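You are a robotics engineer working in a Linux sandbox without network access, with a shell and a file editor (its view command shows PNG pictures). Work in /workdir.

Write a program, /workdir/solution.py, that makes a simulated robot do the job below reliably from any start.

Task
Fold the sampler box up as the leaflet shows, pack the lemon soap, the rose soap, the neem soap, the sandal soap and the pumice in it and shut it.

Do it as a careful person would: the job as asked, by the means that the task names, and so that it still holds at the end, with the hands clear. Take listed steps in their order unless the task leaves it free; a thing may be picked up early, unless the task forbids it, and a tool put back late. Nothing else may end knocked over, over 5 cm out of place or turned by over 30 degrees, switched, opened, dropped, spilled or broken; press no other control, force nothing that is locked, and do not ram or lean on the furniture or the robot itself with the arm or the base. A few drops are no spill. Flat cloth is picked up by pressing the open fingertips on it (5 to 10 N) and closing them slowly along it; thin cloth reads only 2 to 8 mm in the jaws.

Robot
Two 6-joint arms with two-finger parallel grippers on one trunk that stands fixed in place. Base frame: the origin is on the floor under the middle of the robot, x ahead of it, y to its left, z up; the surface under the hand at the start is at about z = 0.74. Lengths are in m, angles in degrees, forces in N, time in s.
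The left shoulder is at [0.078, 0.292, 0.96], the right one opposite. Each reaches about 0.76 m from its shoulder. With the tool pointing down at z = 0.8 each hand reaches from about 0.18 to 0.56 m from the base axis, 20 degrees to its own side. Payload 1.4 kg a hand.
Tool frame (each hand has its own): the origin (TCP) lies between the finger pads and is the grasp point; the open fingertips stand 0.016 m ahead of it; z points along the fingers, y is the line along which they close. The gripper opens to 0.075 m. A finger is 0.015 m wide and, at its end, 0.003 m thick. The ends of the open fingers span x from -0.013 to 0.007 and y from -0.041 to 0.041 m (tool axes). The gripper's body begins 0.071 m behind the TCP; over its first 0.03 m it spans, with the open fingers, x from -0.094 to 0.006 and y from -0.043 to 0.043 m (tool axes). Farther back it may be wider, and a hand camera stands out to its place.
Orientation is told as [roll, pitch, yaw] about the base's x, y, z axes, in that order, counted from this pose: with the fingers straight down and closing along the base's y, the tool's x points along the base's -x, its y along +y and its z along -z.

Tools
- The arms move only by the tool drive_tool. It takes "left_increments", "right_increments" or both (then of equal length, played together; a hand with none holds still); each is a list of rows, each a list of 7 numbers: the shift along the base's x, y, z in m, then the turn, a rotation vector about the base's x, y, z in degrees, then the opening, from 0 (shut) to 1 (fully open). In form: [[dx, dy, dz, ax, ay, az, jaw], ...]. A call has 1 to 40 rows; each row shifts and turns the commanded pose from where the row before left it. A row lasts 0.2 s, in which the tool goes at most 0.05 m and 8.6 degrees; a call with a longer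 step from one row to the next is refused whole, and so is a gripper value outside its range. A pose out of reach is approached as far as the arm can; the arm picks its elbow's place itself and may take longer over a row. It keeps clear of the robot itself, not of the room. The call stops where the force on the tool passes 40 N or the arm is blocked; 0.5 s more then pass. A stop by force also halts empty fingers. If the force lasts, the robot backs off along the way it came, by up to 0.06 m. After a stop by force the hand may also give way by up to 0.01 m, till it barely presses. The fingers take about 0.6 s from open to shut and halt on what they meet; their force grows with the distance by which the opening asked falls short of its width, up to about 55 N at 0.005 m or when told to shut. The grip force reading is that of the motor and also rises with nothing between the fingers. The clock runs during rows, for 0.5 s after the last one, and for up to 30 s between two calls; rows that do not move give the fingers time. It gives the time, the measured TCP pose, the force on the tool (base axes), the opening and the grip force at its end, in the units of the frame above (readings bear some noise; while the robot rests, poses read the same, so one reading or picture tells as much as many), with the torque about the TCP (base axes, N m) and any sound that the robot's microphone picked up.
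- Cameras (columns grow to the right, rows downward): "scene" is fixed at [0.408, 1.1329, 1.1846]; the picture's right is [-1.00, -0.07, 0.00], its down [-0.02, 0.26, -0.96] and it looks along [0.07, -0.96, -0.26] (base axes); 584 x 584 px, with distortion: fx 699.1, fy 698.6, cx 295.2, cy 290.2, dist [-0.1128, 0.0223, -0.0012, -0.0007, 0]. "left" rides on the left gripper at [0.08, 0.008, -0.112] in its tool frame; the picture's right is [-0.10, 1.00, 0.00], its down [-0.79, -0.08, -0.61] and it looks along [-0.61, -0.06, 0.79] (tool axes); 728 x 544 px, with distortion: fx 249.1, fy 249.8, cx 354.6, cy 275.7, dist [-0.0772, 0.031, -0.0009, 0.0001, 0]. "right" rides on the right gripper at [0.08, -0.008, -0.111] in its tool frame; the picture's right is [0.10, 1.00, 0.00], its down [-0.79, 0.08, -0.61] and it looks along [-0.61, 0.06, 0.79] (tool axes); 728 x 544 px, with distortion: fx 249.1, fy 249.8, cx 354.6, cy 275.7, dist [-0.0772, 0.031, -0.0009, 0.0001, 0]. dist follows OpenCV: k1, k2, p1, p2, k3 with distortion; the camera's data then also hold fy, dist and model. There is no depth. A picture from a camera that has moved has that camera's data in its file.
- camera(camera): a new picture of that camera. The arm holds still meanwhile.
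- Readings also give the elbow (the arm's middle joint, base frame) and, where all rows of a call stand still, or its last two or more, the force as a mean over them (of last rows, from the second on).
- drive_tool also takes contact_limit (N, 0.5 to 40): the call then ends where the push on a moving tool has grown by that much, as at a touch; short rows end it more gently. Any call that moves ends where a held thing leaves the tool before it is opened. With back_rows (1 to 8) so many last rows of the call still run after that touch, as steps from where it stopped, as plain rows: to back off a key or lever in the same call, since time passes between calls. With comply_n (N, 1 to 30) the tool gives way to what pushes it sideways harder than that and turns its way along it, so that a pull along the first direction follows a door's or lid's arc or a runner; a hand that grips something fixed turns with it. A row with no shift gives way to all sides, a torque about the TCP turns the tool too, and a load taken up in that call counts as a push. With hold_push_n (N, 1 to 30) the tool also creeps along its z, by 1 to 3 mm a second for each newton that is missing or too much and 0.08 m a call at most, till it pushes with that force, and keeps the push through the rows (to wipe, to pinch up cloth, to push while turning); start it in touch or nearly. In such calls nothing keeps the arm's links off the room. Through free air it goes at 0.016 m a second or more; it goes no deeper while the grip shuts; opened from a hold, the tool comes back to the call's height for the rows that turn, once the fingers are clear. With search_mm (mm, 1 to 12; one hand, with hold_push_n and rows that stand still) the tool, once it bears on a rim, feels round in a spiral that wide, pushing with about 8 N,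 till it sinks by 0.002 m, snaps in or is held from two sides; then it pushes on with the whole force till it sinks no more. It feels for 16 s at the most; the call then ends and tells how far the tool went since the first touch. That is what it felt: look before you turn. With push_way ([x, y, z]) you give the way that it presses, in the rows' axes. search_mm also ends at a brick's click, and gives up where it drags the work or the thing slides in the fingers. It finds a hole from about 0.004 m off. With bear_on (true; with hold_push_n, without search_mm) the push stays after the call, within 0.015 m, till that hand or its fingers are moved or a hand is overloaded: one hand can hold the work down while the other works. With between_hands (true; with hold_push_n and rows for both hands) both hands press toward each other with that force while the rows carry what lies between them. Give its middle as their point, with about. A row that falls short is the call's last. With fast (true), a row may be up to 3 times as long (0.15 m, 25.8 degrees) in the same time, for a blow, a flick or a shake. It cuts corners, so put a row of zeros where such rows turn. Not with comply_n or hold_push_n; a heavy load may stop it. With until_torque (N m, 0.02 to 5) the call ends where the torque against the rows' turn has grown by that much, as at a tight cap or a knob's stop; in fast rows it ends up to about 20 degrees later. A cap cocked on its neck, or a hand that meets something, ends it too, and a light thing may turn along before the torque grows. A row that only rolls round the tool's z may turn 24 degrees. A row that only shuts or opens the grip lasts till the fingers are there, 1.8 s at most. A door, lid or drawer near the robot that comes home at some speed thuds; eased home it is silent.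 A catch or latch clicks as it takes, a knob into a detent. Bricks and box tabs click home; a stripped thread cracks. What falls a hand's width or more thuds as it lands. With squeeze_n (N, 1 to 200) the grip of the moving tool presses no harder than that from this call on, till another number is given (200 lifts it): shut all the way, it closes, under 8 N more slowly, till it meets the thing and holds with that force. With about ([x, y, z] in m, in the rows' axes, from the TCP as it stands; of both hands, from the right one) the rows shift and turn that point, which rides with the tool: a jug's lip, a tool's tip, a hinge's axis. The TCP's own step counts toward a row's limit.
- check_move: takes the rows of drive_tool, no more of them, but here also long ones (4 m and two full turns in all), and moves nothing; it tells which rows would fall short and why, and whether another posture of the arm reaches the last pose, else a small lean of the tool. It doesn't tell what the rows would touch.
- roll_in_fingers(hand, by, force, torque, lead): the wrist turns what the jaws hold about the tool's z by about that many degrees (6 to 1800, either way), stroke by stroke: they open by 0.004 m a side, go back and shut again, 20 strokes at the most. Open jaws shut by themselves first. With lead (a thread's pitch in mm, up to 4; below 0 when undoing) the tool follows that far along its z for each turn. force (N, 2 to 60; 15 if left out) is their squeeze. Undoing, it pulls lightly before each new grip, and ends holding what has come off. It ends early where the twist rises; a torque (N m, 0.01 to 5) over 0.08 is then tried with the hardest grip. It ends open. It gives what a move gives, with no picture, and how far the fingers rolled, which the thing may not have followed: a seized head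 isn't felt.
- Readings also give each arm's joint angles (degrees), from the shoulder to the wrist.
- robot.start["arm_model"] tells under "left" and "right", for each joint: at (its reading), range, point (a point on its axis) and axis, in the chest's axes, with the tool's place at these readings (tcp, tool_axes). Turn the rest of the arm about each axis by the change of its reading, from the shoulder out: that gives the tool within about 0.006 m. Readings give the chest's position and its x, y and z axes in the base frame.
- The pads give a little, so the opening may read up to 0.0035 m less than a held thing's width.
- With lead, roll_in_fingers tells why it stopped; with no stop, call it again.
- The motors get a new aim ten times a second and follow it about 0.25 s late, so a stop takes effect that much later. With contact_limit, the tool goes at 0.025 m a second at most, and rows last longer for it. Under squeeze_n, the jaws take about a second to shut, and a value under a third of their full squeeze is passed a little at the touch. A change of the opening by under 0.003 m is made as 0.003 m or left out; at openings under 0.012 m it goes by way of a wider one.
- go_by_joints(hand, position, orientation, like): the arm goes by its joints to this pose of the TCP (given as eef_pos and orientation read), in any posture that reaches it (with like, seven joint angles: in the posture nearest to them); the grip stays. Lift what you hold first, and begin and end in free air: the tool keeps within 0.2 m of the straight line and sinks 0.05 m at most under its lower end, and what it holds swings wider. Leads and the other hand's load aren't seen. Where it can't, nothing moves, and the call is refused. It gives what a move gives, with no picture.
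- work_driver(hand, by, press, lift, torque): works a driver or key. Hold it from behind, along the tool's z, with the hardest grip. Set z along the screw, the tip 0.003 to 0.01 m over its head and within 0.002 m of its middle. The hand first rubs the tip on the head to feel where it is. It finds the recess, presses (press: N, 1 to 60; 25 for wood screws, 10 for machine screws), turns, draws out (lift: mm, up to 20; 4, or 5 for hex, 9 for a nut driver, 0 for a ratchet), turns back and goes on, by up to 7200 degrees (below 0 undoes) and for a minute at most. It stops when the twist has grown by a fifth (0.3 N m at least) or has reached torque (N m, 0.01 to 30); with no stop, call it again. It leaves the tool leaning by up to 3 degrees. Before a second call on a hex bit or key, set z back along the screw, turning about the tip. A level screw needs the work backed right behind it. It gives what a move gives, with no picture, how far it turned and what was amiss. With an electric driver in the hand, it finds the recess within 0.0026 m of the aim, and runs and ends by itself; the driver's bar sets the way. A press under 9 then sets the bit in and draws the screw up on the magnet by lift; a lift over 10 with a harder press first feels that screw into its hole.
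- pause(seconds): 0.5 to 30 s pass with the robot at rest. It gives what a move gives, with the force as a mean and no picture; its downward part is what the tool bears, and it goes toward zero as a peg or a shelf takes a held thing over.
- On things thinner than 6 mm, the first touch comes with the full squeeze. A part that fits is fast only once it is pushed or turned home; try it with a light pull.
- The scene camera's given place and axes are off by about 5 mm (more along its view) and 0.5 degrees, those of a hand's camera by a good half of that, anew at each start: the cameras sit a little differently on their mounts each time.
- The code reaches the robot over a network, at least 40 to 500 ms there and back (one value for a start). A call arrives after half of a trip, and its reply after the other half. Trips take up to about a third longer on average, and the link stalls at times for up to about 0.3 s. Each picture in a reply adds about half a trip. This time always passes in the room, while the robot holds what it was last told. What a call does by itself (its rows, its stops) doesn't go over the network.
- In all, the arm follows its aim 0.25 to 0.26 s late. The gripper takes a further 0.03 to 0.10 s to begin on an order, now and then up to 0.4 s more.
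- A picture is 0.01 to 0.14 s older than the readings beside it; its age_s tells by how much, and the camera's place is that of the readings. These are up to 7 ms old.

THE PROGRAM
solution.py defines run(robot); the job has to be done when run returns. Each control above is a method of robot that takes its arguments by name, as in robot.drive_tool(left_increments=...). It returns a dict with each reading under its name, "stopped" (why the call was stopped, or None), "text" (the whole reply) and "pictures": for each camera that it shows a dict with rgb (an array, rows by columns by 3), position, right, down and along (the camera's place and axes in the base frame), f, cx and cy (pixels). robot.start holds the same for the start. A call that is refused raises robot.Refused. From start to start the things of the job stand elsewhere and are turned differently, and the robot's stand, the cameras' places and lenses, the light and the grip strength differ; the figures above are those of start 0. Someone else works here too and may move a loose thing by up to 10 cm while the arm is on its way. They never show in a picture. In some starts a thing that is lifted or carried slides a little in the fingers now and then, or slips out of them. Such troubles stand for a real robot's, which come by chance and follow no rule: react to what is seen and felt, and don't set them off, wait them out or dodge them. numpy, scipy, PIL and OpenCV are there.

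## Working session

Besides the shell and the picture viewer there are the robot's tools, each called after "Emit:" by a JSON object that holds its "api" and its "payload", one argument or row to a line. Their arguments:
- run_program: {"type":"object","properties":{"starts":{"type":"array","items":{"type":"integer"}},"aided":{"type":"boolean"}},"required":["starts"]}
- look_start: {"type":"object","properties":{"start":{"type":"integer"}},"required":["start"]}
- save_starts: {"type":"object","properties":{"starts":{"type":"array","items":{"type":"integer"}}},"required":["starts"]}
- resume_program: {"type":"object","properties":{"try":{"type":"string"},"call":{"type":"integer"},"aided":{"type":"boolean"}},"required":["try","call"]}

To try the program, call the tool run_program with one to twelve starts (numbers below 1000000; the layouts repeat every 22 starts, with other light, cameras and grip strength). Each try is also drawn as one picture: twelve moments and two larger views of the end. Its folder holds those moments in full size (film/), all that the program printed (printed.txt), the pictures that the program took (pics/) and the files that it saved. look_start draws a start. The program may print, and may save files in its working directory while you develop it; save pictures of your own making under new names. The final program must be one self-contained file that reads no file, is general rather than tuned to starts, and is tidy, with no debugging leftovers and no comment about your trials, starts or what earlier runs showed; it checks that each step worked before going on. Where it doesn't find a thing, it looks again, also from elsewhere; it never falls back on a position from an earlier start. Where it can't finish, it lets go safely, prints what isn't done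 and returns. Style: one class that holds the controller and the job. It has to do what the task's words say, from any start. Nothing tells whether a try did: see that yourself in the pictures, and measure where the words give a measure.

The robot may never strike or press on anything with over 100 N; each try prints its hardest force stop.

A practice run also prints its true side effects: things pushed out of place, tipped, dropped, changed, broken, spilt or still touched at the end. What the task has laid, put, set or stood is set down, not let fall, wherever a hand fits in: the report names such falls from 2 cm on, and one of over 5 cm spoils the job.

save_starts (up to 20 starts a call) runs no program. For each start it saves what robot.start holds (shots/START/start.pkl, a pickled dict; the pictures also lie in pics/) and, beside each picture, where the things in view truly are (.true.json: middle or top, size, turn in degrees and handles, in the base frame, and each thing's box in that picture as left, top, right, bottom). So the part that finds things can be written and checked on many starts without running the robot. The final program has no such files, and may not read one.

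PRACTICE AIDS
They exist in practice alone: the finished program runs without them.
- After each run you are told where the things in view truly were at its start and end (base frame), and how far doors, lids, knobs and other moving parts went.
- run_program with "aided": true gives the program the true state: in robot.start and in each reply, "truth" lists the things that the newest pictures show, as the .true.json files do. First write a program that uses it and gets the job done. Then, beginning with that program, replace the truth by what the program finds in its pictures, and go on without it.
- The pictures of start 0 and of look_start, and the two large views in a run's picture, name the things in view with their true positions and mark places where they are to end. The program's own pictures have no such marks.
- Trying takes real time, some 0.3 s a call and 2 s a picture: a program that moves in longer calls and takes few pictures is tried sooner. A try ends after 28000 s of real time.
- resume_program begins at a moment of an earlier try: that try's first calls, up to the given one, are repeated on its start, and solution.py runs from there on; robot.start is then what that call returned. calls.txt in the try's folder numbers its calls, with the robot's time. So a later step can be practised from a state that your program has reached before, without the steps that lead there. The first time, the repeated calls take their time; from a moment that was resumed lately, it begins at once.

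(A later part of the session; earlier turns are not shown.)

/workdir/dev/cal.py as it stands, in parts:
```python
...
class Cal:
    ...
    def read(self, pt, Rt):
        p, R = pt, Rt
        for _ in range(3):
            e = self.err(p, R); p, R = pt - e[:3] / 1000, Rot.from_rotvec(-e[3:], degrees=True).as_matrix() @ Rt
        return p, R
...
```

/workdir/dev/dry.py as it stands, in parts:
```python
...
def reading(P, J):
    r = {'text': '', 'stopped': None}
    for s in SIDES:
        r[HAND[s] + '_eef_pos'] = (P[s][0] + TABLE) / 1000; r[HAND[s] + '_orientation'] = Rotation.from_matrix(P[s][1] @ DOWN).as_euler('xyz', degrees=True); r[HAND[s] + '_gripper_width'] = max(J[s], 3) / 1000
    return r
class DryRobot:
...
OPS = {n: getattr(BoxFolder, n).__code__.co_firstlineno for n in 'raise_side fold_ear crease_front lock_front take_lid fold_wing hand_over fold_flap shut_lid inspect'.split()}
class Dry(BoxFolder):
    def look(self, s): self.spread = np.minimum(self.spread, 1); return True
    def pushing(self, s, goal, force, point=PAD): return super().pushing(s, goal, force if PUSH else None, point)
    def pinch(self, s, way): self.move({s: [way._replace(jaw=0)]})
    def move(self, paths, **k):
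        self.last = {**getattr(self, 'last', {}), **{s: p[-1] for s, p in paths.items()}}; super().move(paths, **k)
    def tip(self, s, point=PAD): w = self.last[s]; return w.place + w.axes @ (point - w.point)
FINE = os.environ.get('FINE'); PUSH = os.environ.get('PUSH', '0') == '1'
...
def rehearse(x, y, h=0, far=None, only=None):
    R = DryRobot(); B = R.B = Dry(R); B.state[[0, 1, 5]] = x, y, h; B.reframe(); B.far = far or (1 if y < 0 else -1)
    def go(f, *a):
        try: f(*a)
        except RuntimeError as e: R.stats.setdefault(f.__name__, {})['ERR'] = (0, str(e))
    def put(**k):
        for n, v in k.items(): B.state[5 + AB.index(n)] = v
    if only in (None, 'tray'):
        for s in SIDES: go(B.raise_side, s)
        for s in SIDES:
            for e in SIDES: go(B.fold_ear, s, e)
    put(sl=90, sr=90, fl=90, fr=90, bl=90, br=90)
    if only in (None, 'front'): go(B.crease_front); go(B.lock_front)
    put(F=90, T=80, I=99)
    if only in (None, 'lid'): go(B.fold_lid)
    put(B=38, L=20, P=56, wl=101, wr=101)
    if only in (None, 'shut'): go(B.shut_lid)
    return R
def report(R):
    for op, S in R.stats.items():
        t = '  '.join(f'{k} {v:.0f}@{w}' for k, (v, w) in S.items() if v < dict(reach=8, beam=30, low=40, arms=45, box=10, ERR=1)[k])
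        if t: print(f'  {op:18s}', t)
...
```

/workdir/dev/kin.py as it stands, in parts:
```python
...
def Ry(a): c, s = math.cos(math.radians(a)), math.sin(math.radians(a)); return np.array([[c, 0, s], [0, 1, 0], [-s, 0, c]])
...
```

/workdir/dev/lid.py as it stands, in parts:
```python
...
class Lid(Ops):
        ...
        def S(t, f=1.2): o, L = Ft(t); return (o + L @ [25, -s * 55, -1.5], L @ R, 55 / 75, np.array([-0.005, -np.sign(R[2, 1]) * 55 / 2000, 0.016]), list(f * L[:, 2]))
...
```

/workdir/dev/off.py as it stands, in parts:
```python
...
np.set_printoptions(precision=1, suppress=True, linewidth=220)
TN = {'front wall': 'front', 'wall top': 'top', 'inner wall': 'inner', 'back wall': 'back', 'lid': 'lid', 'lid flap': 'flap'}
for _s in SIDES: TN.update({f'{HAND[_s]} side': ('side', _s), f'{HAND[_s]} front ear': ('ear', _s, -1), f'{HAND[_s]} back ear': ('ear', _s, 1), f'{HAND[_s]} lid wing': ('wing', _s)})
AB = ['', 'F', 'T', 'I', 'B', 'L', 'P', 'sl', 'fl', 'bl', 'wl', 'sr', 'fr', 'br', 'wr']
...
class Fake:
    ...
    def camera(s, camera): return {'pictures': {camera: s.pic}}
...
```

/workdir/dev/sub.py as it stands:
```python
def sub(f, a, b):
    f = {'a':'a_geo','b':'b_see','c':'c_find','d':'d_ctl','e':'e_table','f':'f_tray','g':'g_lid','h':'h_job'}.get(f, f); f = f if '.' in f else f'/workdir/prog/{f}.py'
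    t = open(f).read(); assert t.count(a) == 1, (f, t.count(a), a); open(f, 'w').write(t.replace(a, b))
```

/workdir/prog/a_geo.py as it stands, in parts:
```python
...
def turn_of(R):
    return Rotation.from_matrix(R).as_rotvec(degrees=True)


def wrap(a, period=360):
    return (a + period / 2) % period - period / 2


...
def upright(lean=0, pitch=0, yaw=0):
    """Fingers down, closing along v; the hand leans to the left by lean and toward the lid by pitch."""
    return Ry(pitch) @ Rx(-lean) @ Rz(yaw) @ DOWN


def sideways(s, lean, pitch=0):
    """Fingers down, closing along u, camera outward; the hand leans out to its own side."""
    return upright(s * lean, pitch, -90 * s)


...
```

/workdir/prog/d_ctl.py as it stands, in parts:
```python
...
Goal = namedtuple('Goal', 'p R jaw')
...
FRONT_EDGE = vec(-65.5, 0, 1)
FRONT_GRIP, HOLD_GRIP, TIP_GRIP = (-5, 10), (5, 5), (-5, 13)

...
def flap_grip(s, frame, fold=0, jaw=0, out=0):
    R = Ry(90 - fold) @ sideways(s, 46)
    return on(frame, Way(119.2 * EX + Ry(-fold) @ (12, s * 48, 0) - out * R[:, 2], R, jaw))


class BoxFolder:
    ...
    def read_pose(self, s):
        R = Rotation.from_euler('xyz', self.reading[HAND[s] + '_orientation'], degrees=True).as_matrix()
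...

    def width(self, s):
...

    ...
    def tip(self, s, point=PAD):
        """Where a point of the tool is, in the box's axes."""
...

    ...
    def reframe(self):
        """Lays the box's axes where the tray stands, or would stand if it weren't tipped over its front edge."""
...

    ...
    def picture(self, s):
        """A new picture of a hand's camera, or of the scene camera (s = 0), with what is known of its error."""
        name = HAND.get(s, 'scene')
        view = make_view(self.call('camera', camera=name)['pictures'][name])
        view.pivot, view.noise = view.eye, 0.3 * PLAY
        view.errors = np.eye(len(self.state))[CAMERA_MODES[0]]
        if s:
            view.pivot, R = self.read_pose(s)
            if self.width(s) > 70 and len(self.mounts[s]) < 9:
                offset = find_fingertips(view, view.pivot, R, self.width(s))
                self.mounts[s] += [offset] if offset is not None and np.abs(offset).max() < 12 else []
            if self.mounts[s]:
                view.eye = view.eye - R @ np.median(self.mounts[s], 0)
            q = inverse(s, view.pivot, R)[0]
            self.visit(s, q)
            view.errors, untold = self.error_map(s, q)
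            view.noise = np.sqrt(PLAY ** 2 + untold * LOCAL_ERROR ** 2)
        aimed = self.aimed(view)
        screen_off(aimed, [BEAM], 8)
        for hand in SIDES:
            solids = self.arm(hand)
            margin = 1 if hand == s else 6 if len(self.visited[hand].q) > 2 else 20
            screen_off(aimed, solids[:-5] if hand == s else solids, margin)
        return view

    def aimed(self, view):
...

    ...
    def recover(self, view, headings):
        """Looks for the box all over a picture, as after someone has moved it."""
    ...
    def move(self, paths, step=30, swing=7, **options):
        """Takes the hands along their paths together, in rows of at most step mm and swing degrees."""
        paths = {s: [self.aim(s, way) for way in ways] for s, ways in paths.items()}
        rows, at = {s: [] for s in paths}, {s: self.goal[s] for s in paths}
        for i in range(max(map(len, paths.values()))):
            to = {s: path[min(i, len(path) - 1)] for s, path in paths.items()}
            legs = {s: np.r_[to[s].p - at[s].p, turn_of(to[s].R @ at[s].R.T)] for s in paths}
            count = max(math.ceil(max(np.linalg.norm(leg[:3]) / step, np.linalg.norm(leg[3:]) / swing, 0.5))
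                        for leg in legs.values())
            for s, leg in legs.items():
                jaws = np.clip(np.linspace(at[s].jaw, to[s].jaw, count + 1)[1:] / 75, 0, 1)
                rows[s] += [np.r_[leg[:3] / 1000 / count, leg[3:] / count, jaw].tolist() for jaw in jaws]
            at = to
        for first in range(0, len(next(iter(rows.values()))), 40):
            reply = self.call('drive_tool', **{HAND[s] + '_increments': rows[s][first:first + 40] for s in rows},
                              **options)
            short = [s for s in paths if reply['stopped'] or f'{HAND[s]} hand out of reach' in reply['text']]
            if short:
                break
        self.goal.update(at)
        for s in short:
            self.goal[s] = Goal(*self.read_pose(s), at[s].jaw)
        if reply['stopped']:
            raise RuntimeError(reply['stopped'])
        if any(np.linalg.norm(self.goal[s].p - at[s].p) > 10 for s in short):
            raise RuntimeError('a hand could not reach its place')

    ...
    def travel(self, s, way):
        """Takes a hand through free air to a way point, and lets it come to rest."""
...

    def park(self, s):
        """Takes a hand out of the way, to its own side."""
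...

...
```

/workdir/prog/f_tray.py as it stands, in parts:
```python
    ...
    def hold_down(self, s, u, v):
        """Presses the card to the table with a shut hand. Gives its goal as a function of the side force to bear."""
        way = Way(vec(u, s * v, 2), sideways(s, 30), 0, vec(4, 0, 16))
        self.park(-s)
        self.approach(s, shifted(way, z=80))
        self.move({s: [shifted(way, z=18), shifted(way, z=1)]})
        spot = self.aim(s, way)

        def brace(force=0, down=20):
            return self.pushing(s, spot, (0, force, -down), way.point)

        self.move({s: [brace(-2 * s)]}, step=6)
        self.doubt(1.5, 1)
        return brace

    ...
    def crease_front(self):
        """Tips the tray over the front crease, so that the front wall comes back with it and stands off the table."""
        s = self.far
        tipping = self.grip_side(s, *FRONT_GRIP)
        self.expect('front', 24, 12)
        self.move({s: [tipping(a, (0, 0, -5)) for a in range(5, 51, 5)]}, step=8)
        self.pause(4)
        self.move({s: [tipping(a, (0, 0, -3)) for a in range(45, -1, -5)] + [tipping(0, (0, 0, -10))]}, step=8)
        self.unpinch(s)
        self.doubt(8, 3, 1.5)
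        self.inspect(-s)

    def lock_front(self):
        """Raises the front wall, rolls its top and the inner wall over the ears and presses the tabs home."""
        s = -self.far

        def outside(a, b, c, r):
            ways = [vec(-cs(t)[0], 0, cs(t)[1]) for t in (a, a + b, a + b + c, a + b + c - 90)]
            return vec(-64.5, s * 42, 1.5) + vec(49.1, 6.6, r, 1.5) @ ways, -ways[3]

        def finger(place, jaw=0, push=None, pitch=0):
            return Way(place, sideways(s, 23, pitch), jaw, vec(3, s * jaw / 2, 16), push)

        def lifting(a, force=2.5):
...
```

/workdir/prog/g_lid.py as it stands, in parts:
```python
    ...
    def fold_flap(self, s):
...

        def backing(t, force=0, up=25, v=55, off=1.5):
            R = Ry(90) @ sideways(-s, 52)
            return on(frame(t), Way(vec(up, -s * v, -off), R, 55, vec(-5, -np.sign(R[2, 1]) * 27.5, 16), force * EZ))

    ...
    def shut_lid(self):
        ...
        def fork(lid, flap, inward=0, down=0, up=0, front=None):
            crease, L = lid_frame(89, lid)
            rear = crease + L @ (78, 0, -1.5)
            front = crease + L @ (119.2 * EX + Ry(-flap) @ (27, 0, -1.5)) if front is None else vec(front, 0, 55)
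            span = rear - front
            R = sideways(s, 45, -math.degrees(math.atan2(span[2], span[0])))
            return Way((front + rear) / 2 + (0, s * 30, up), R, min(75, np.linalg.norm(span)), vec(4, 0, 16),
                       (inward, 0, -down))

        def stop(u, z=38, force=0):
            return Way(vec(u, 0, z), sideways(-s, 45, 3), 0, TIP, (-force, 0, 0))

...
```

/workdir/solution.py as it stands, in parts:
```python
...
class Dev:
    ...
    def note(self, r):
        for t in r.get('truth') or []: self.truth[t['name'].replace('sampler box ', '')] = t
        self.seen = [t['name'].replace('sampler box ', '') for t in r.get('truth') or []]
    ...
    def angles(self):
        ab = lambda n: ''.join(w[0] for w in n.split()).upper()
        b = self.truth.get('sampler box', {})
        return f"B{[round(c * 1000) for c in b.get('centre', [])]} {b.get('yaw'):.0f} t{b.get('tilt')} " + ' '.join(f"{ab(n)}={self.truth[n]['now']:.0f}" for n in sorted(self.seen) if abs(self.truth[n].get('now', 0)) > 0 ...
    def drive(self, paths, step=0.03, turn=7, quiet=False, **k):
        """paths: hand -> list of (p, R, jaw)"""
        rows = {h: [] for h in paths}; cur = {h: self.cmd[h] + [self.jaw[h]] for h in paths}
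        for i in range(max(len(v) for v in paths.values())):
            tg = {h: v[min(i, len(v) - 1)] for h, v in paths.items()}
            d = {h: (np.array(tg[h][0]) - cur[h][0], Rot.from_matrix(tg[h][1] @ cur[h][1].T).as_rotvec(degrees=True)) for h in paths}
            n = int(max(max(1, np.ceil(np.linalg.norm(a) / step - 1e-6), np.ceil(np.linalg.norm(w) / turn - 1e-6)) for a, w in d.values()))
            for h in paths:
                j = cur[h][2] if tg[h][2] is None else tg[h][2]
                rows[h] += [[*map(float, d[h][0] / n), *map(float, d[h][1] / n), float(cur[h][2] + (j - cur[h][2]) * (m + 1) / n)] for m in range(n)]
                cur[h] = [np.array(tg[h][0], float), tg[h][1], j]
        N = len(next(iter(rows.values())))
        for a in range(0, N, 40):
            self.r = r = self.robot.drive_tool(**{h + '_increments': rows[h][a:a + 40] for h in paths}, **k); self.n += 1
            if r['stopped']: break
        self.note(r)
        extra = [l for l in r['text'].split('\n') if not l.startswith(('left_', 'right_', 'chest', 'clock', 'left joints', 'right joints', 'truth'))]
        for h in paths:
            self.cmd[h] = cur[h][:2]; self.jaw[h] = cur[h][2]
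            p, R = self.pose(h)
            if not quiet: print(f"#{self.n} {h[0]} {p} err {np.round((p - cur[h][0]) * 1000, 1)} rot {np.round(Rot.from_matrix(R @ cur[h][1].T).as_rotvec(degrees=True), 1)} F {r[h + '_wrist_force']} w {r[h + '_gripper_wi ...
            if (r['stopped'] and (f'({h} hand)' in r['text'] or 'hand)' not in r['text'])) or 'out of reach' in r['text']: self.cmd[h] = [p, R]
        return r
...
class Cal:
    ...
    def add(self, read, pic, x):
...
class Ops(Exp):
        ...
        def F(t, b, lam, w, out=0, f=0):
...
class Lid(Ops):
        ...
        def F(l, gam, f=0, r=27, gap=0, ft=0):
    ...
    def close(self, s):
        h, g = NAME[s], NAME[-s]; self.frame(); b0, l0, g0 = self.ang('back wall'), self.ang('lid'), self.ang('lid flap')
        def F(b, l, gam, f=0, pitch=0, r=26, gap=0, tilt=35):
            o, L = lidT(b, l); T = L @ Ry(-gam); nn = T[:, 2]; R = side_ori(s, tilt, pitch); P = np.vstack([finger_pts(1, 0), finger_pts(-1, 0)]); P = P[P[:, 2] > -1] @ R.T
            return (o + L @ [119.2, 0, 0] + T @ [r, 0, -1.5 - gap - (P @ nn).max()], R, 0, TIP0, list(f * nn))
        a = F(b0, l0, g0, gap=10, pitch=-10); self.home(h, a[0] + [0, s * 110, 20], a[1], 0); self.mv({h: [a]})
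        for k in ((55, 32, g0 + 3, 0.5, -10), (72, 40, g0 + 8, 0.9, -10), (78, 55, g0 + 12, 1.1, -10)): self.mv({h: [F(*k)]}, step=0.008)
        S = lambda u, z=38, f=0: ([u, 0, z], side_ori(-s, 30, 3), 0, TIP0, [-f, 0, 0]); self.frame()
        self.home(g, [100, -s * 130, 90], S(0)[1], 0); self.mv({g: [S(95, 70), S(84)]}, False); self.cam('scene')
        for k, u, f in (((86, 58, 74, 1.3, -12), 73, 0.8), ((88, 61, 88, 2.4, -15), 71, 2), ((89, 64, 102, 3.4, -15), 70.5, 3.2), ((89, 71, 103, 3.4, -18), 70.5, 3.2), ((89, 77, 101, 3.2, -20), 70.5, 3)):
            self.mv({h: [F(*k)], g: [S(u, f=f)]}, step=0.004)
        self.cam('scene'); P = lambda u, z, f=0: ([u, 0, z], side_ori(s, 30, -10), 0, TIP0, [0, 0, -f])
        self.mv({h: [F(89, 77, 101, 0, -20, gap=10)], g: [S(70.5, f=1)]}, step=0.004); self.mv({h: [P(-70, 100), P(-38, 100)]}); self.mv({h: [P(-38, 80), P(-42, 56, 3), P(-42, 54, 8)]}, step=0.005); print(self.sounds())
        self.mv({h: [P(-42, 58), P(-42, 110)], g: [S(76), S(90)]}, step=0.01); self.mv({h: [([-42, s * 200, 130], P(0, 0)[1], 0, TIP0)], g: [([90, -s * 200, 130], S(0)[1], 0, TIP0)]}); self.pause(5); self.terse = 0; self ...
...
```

```bash
cd /workdir && python3 - <<'E'
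exec(open('dev/sub.py').read())
sub('g',"Way(vec(u, 0, z), sideways(-s, 45, 3)","Way(vec(u, s * 15, z), sideways(-s, 42, 18)")
sub('g',"(0, s * 30, up)","(0, s * 25, up)")
sub('g',"R = Ry(90) @ sideways(-s, 52)","R = Ry(90) @ sideways(-s, 57)")
sub('g',"up=25, v=55","up=34, v=55")
sub('d',"R = Ry(90 - fold) @ sideways(s, 46)","R = Ry(90 - fold) @ sideways(s, 55)")
sub('f',"        s = -self.far\n","        s = self.far\n")
sub('f','''stands off the table."""
        s = self.far''','''stands off the table."""
        s = -self.far''')
sub('d',"(-5, 10), (5, 5), (-5, 13)","(-5, 10), (15, 12), (-5, 13)")
E
FINE=1 python3 dev/dry.py 350,-85,0,tray 385,-85,0,front 380,-85,0,lid 380,-85,0,shut
```

```text
['350', '-85', '0', 'tray'] robot 237 s, cpu 2 s
  fold_ear -1,1 32   arms 40@32:J5/cam
  fold_ear -1,1 33   arms 40@33:J5/cam
['385', '-85', '0', 'front'] robot 67 s, cpu 1 s
  crease_front -1 5  beam 11@5r
  crease_front -1 7  beam 23@7r
  lock_front 1 31    beam 18@31l
  lock_front 1 32    beam 21@32l
  lock_front 1 33    arms 44@33:f/cam
  lock_front 1 35    arms 38@35:f/body
  lock_front 1 39    arms 44@39:body/body
  lock_front 1 45    arms 44@45:f/cam
  lock_front 1 46    arms 44@46:f/cam
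['380', '-85', '0', 'lid'] robot 124 s, cpu 1 s
  take_lid 1 6       beam 26@6r
  take_lid 1 14      reach 5@14tlJ4
  take_lid 1 15      reach 3@15lJ4
  take_lid 1 23      beam 26@23r
  take_lid 1 24      reach 4@24trJ6  box 8@24tr
  fold_wing -1 4     reach 6@4trJ6
  fold_wing 1 9      arms 33@9:J5/body
  fold_wing 1 11     arms 37@11:J5/body
  fold_flap -1 19    reach 6@19lJ4
['380', '-85', '0', 'shut'] robot 51 s, cpu 0 s
  shut_lid 1 45      arms 28@45:f/body
  shut_lid 1 46      arms 39@46:f/body
  shut_lid 1 50      arms 45@50:f/body
```

```bash
cd /workdir && python3 - <<'E'
exec(open('dev/sub.py').read())
sub('d',"(-5, 10), (15, 12), (-5, 13)","(0, 17), (15, 12), (0, 17)")
sub('f',"for a in range(5, 51, 5)","for a in range(5, 46, 5)")
sub('f',"for a in range(45, -1, -5)","for a in range(40, -1, -5)")
sub('dev/dry.py',"class Dry(BoxFolder):","""_wl = within_limits
def within_limits(s, goal, point):
    g = _wl(s, goal, point); f = sys._getframe(1); names = []
    while f: names.append((f.f_code.co_name, f.f_lineno)); f = f.f_back
    op = next((a for a in names if a[0] in OPS), None)
    if op and not any(n in ('travel', 'unpinch', 'rise', 'unhold') for n, _ in names):
        t = -np.linalg.norm(turn_of(g.R @ goal.R.T)); S = LAST[0].stats.setdefault(op[0] + (f' {s} {op[1] - OPS[op[0]]}' if FINE else ''), {})
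        if t < S.get('tilt', (0,))[0]: S['tilt'] = (t, f'{op[1] - OPS[op[0]]}{HAND[s][0]}')
    return g
LAST = [None]
class Dry(BoxFolder):""")
sub('dev/dry.py',"R = DryRobot(); B","R = LAST[0] = DryRobot(); B")
sub('dev/dry.py',"dict(reach=8,","dict(tilt=-1, reach=0,")
E
cat > /tmp/scan.py <<'E'
__name__='x'; exec(open('/workdir/dev/dry.py').read())
h=float(sys.argv[2]) if len(sys.argv)>2 else 0
for only in sys.argv[1].split(','):
    print(only,'tilt/beam/arms')
    for x in (340,360,380,400,420):
        row=[]
        for y in (0,-30,-60,-90,-120,-150):
            R=rehearse(x,y,h,far=1,only=only); m=lambda k,d:min([S[k][0] for S in R.stats.values() if k in S]+[d])
            row.append('%3.0f/%2.0f/%2.0f%s'%(-m('tilt',0),m('beam',60),m('arms',60),'E' if m('ERR',1)==0 else 'R' if m('reach',9)<-1 else ' '))
        print(x,'  '.join(row),flush=True)
E
(python3 /tmp/scan.py tray,shut > /tmp/s1.txt & python3 /tmp/scan.py front,lid > /tmp/s2.txt; wait); cat /tmp/s1.txt /tmp/s2.txt
```

```text
tray tilt/beam/arms
340   0/36/42     0/36/40     0/36/40     0/36/40     0/36/39R    0/36/39R
360   0/39/44     0/39/42     0/39/40     0/39/40     0/39/40R    0/39/39E
380   0/44/46     0/44/43     0/44/41     0/44/40R    0/44/40E    0/44/40E
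400   0/56/48     0/56/45R    0/56/43E    0/56/41E    0/56/40E    1/56/40E
420   0/60/48E    0/60/47E    0/60/44E    0/60/42E    0/60/41E    4/60/40E
shut tilt/beam/arms
340   0/60/28     0/60/28     0/60/28     0/60/28     0/60/28     0/60/28 
360   0/60/28     0/60/28     0/60/28     0/60/28     0/60/28     0/60/28E
380   0/60/28     0/60/28     0/60/28     0/60/28     0/60/28     0/60/28E
400   0/60/28R    0/60/28R    0/60/28     0/60/28R    0/60/28E    0/60/28E
420   0/60/28R    0/60/28R    1/60/28R    3/60/27R    0/60/60E    0/60/60E
front tilt/beam/arms
340   0/ 0/38     0/ 0/38     0/ 0/38     0/ 0/38     0/ 0/38     0/ 0/38 
360   0/ 0/38     0/ 0/38     0/ 0/38     0/ 0/38     0/ 0/38     0/ 0/38E
380   0/13/38     0/13/38     0/13/38     0/13/38     0/13/38     0/13/38E
400   0/33/38     0/33/38     0/33/38     0/33/38     0/33/38E    0/33/38E
420   0/53/38     0/53/38     0/53/38     0/53/38     0/53/38E    0/53/38E
lid tilt/beam/arms
340   0/ 7/31     0/ 7/33     0/ 7/34     0/ 7/35     1/ 7/35     8/ 7/35 
360   1/23/31     0/23/32     0/23/33     0/23/34     0/23/35     6/23/35E
380   5/40/31     2/40/31     0/40/32     0/40/33     0/40/34R    5/40/35E
400   9/58/32R    7/58/31R    6/58/31R    4/58/33R    0/58/60E    0/58/60E
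420  13/60/33R   12/60/31R   10/60/31R    0/60/60E    0/60/60E    0/60/60E
```

```bash
cd /workdir && python3 - <<'E'
exec(open('dev/sub.py').read())
sub('f',"way = Way(vec(u, s * v, 2), sideways(s, 30)","way = Way(vec(max(u, self.table_edge + 12 - self.origin[0]), s * v, 2), sideways(s, 30)")
sub('dev/dry.py',"B.far = far","B.table_edge = float(os.environ.get('EDGE', 200)); B.far = far")
E
EDGE=316 FINE=1 python3 dev/dry.py 385,-40,0,tray 418,-60,0,front 396,-60,0,lid 396,-60,0,shut; FINE=1 PUSH=1 python3 dev/dry.py 360,-60,0,tray 398,-60,0,front 375,-60,0,lid 375,-60,0,shut
```

```text
['385', '-40', '0', 'tray'] robot 235 s, cpu 2 s
  raise_side 1,-1 32 arms 42@32:body/body
  raise_side 1,-1 33 arms 36@33:body/body
  raise_side 1,-1 35 arms 40@35:body/body
  raise_side -1,-1 32 arms 42@32:body/body
  raise_side -1,-1 33 arms 36@33:body/body
  raise_side -1,-1 35 arms 40@35:body/body
  fold_ear -1,1 32   arms 44@32:J5/body
  fold_ear -1,1 33   arms 44@33:J5/body
['418', '-60', '0', 'front'] robot 67 s, cpu 1 s
  lock_front 1 33    arms 44@33:f/cam
  lock_front 1 35    arms 38@35:f/body
  lock_front 1 39    arms 44@39:body/body
  lock_front 1 45    arms 44@45:f/cam
  lock_front 1 46    arms 44@46:f/cam
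['396', '-60', '0', 'lid'] robot 123 s, cpu 1 s
  take_lid 1 15      reach -28@15lJ4
  take_lid 1 24      box 0@24tr
  fold_wing 1 9      arms 31@9:J5/body
  fold_wing 1 11     arms 37@11:J5/body
  fold_flap 1 19     tilt -4@19l
  fold_flap -1 19    reach -3@19lJ4
['396', '-60', '0', 'shut'] robot 50 s, cpu 0 s
  shut_lid 1 45      arms 28@45:f/body
  shut_lid 1 46      arms 39@46:f/body
  shut_lid 1 50      arms 45@50:f/body
['360', '-60', '0', 'tray'] robot 253 s, cpu 2 s
  fold_ear -1,1 32   arms 45@32:J5/cam
  fold_ear -1,1 33   arms 40@33:J5/cam
['398', '-60', '0', 'front'] robot 71 s, cpu 1 s
  lock_front 1 35    arms 45@35:body/cam
  lock_front 1 45    arms 44@45:f/cam
  lock_front 1 46    arms 44@46:f/cam
['375', '-60', '0', 'lid'] robot 123 s, cpu 1 s
  take_lid 1 24      box 0@24tr
  fold_wing 1 9      arms 32@9:J5/body
  fold_wing 1 11     arms 37@11:J5/body
['375', '-60', '0', 'shut'] robot 53 s, cpu 0 s
  shut_lid 1 45      arms 30@45:f/body
  shut_lid 1 46      arms 39@46:f/body
  shut_lid 1 50      arms 44@50:f/body
```

```bash
cd /workdir
cat > prog/e_table.py <<'E'
    # ------------------------------------------------------------ the table

    def find_box(self):
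        """Finds the box from the scene camera, else from a hand's camera."""
        for s in (0, *SIDES):
            if self.recover(self.picture(s), np.arange(-180, 180, 6)):
                return self.reframe()
        raise RuntimeError('the box is not to be seen')

    def survey(self):
        """Looks at the blank from several postures of each hand, which tells the arms' errors, and maps the table."""
        self.find_box()
        views = [self.look(s) for s in (*SIDES, 0)]
        middle = np.clip(self.origin, (330, -90, 0), (380, 90, 0))
        for s in sorted(SIDES, key=lambda s: s * self.read_pose(s)[0][1]):
            if s * self.read_pose(-s)[0][1] > s * middle[1] - 230:
                self.park(-s)
            for place, R in (((-40, s * 150, 150), upright(0, -15)), ((-10, s * 50, 90), upright(0, 5)),
                             ((-20, s * 30, 110), upright(s * 10, -5, -s * 60)), ((0, s * 40, 80), sideways(s, 38))):
                self.travel(s, Goal(middle + place, R, 75))
                views.append(self.look(s))
        self.map_table([self.aimed(view) for view in views + [self.look(0)] if view])
E
cat > dev/harness.py <<'E'


# ================================================================ development harness
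import pickle, time, sys, glob, traceback, os
AB = ['', 'F', 'T', 'I', 'B', 'L', 'P', 'sl', 'fl', 'bl', 'wl', 'sr', 'fr', 'br', 'wr']
TN = {'front wall': 'front', 'wall top': 'top', 'inner wall': 'inner', 'back wall': 'back', 'lid': 'lid', 'lid flap': 'flap'}
for _s in SIDES: TN.update({f'{HAND[_s]} side': ('side', _s), f'{HAND[_s]} front ear': ('ear', _s, -1), f'{HAND[_s]} back ear': ('ear', _s, 1), f'{HAND[_s]} lid wing': ('wing', _s)})
class Stop(BaseException): pass
class Dev(BoxFolder):
    def __init__(self, robot):
        super().__init__(robot); self.n = 0; self.T = {}; self.tb = None; self.ts = {}; self.np = 0; self.fresh = set(); self.note(robot.start)
        if RESUME:
            self.__dict__.update(pickle.load(open(glob.glob(f'/workdir/runs/{RESUME[0]}*')[0] + f'/ck/{RESUME[1]}.pkl', 'rb'))); self.np = 0
        self.out = open('log.txt', 'w', buffering=1); os.makedirs('ck', exist_ok=True); os.makedirs('lk', exist_ok=True)
    def say(self, *a): print(f"#{self.n} t{self.reading.get('clock', 0):.0f}", *a, file=self.out)
    def note(self, r):
        self.fresh = set()
        for t in r.get('truth') or []:
            n = t['name'].replace('sampler box ', '')
            if n in TN: self.T[AB[FOLDS.index(TN[n])]] = t['now']; self.fresh.add(AB[FOLDS.index(TN[n])])
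            elif n == 'sampler box': self.tb = t
            elif n in SOAPS: self.ts[n] = t
    def truth(self, est=False):
        s = ''
        if self.tb:
            c = np.array(self.tb['centre'][:2]) * 1000; h = wrap(self.tb['yaw'] + 90)
            s = f"[{c[0]:.0f},{c[1]:.0f},{h:.0f}" + (f" t{self.tb['tilt']}" if self.tb.get('tilt') else '') + (f" e{self.state[0] - c[0]:+.0f},{self.state[1] - c[1]:+.0f},{wrap(self.state[5] - h):+.1f}" if est else '') + ']'
        for k, a in enumerate(AB):
            if not a: continue
            t, e, sg = self.T.get(a, 0), self.state[5 + k], math.sqrt(self.spread[5 + k, 5 + k])
            if getattr(self, 'locked', 0) and a not in 'B L P wl wr'.split(): continue
            if est and (abs(t) > 1.5 or abs(e) > 1.5): s += f" {a}{t:.0f}{'' if a in self.fresh else '~'}" + (f"({e:.0f}{'?' * (sg > 4.01)})" if abs(e - t) > 3 or sg > 4.01 else '')
            elif abs(t) > 1.5 and a in self.fresh: s += f" {a}{t:.0f}"
        return s
    def where(self):
        f = sys._getframe(2); w = []
        while f:
            if f.f_code.co_name not in ('call', 'move', 'run', 'attempt', 'work', '<lambda>', '<listcomp>', '<module>', 'look', 'picture', 'pause') and f.f_code.co_filename == __file__: w.append(f'{f.f_code.co_name}:{f.f_lineno - f.f_code.co_firstlineno}')
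            f = f.f_back
        return '<'.join(w[:2])
    def call(self, tool, **a):
        r = super().call(tool, **a); self.n += 1; self.note(r)
        extra = ' | '.join(l for l in r['text'].split('\n') if l and not l.startswith(('left_', 'right_', 'chest', 'clock', 'left joints', 'right joints', 'truth')))
        if tool == 'camera': self.np += 1; self.pic = r['pictures'][a['camera']]
        else:
            hs = [s for s in SIDES if HAND[s] + '_increments' in a]; F = lambda v: ','.join('%.0f' % x for x in v)
            self.say(self.where(), *[f"{HAND[s][0]}@{F(self.tip(s))} w{self.width(s):.1f} F{F(self.axes.T @ r[HAND[s] + '_wrist_force'])}" for s in hs], self.truth(), '!' + extra[:260] if extra or r['stopped'] else '')
        return r
    def picture(self, s):
        snap = pickle.dumps({k: v for k, v in self.__dict__.items() if k in ('state', 'spread', 'visited', 'mounts', 'origin', 'axes', 'soaps', 'held', 'T', 'tb', 'ts', 'goal')})
        v = super().picture(s); self.lastview = v
        pickle.dump(dict(s=s, snap=snap, read={k: x for k, x in self.reading.items() if k not in ('pictures', 'truth')}, pic={k: x for k, x in self.pic.items() if k != 'rgb'}, T=self.T, tb=self.tb, ts=self.ts, where=self.where(), png=cv2.imencode('.png', np.asarray(self.pic['rgb'])[..., ::-1])[1]), open(f'lk/{self.n:04d}.pkl', 'wb'))
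        return v
    def look(self, s):
        t0 = time.process_time(); v = super().look(s); w = self.lastview
        self.say(self.where(), 'LOOK', HAND.get(s, 'scene'), 'ok' if v else 'LOST', f'{w.hits.sum():.0f}/{w.shown.sum():.0f} s{w.surprise:.0f} {time.process_time() - t0:.1f}s', self.truth(True)); return v
    def check(self):
        pickle.dump({k: ({a: b for a, b in v.items() if a != 'pictures'} if k == 'reading' else v) for k, v in self.__dict__.items() if k not in ('robot', 'out', 'pic', 'lastview')}, open(f'ck/{self.n}.pkl', 'wb'))
def run(robot):
    D = Dev(robot)
    try: experiment(D)
    except Stop: pass
    except Exception: D.say('EXC', traceback.format_exc()); print(traceback.format_exc()[-300:])
    D.check(); D.say('END', D.truth(True))
E
cat > mk.sh <<'E'
#!/bin/sh
# mk.sh            -> final solution.py
# mk.sh FILE [run call] -> development build with dev/FILE.py as the experiment
cd /workdir; cat prog/[a-y]_*.py > solution.py
if [ -n "$1" ]; then cat dev/harness.py dev/$1.py >> solution.py
  if [ -n "$2" ]; then echo "RESUME = ('$2', $3)" >> solution.py; else echo "RESUME = None" >> solution.py; fi
fi
python3 -m py_compile solution.py
E
cat > dev/x1.py <<'E'
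def experiment(D):
    D.map_table = lambda views: None
    D.survey(); del D.map_table
E
tail -c 50 prog/d_ctl.py; for f in prog/[d-g]*; do tail -c1 $f | xxd -p; tail -n1 $f | wc -c; done; printf '\n' >> prog/d_ctl.py; printf '\n' >> prog/e_table.py; sh mk.sh x1
```

```text
f, s):
        return self.angle('wing', s) > 88

1
86
1
1bash: xxd: command not found
bash: xxd: command not found
bash: xxd: command not found
bash: xxd: command not found
```

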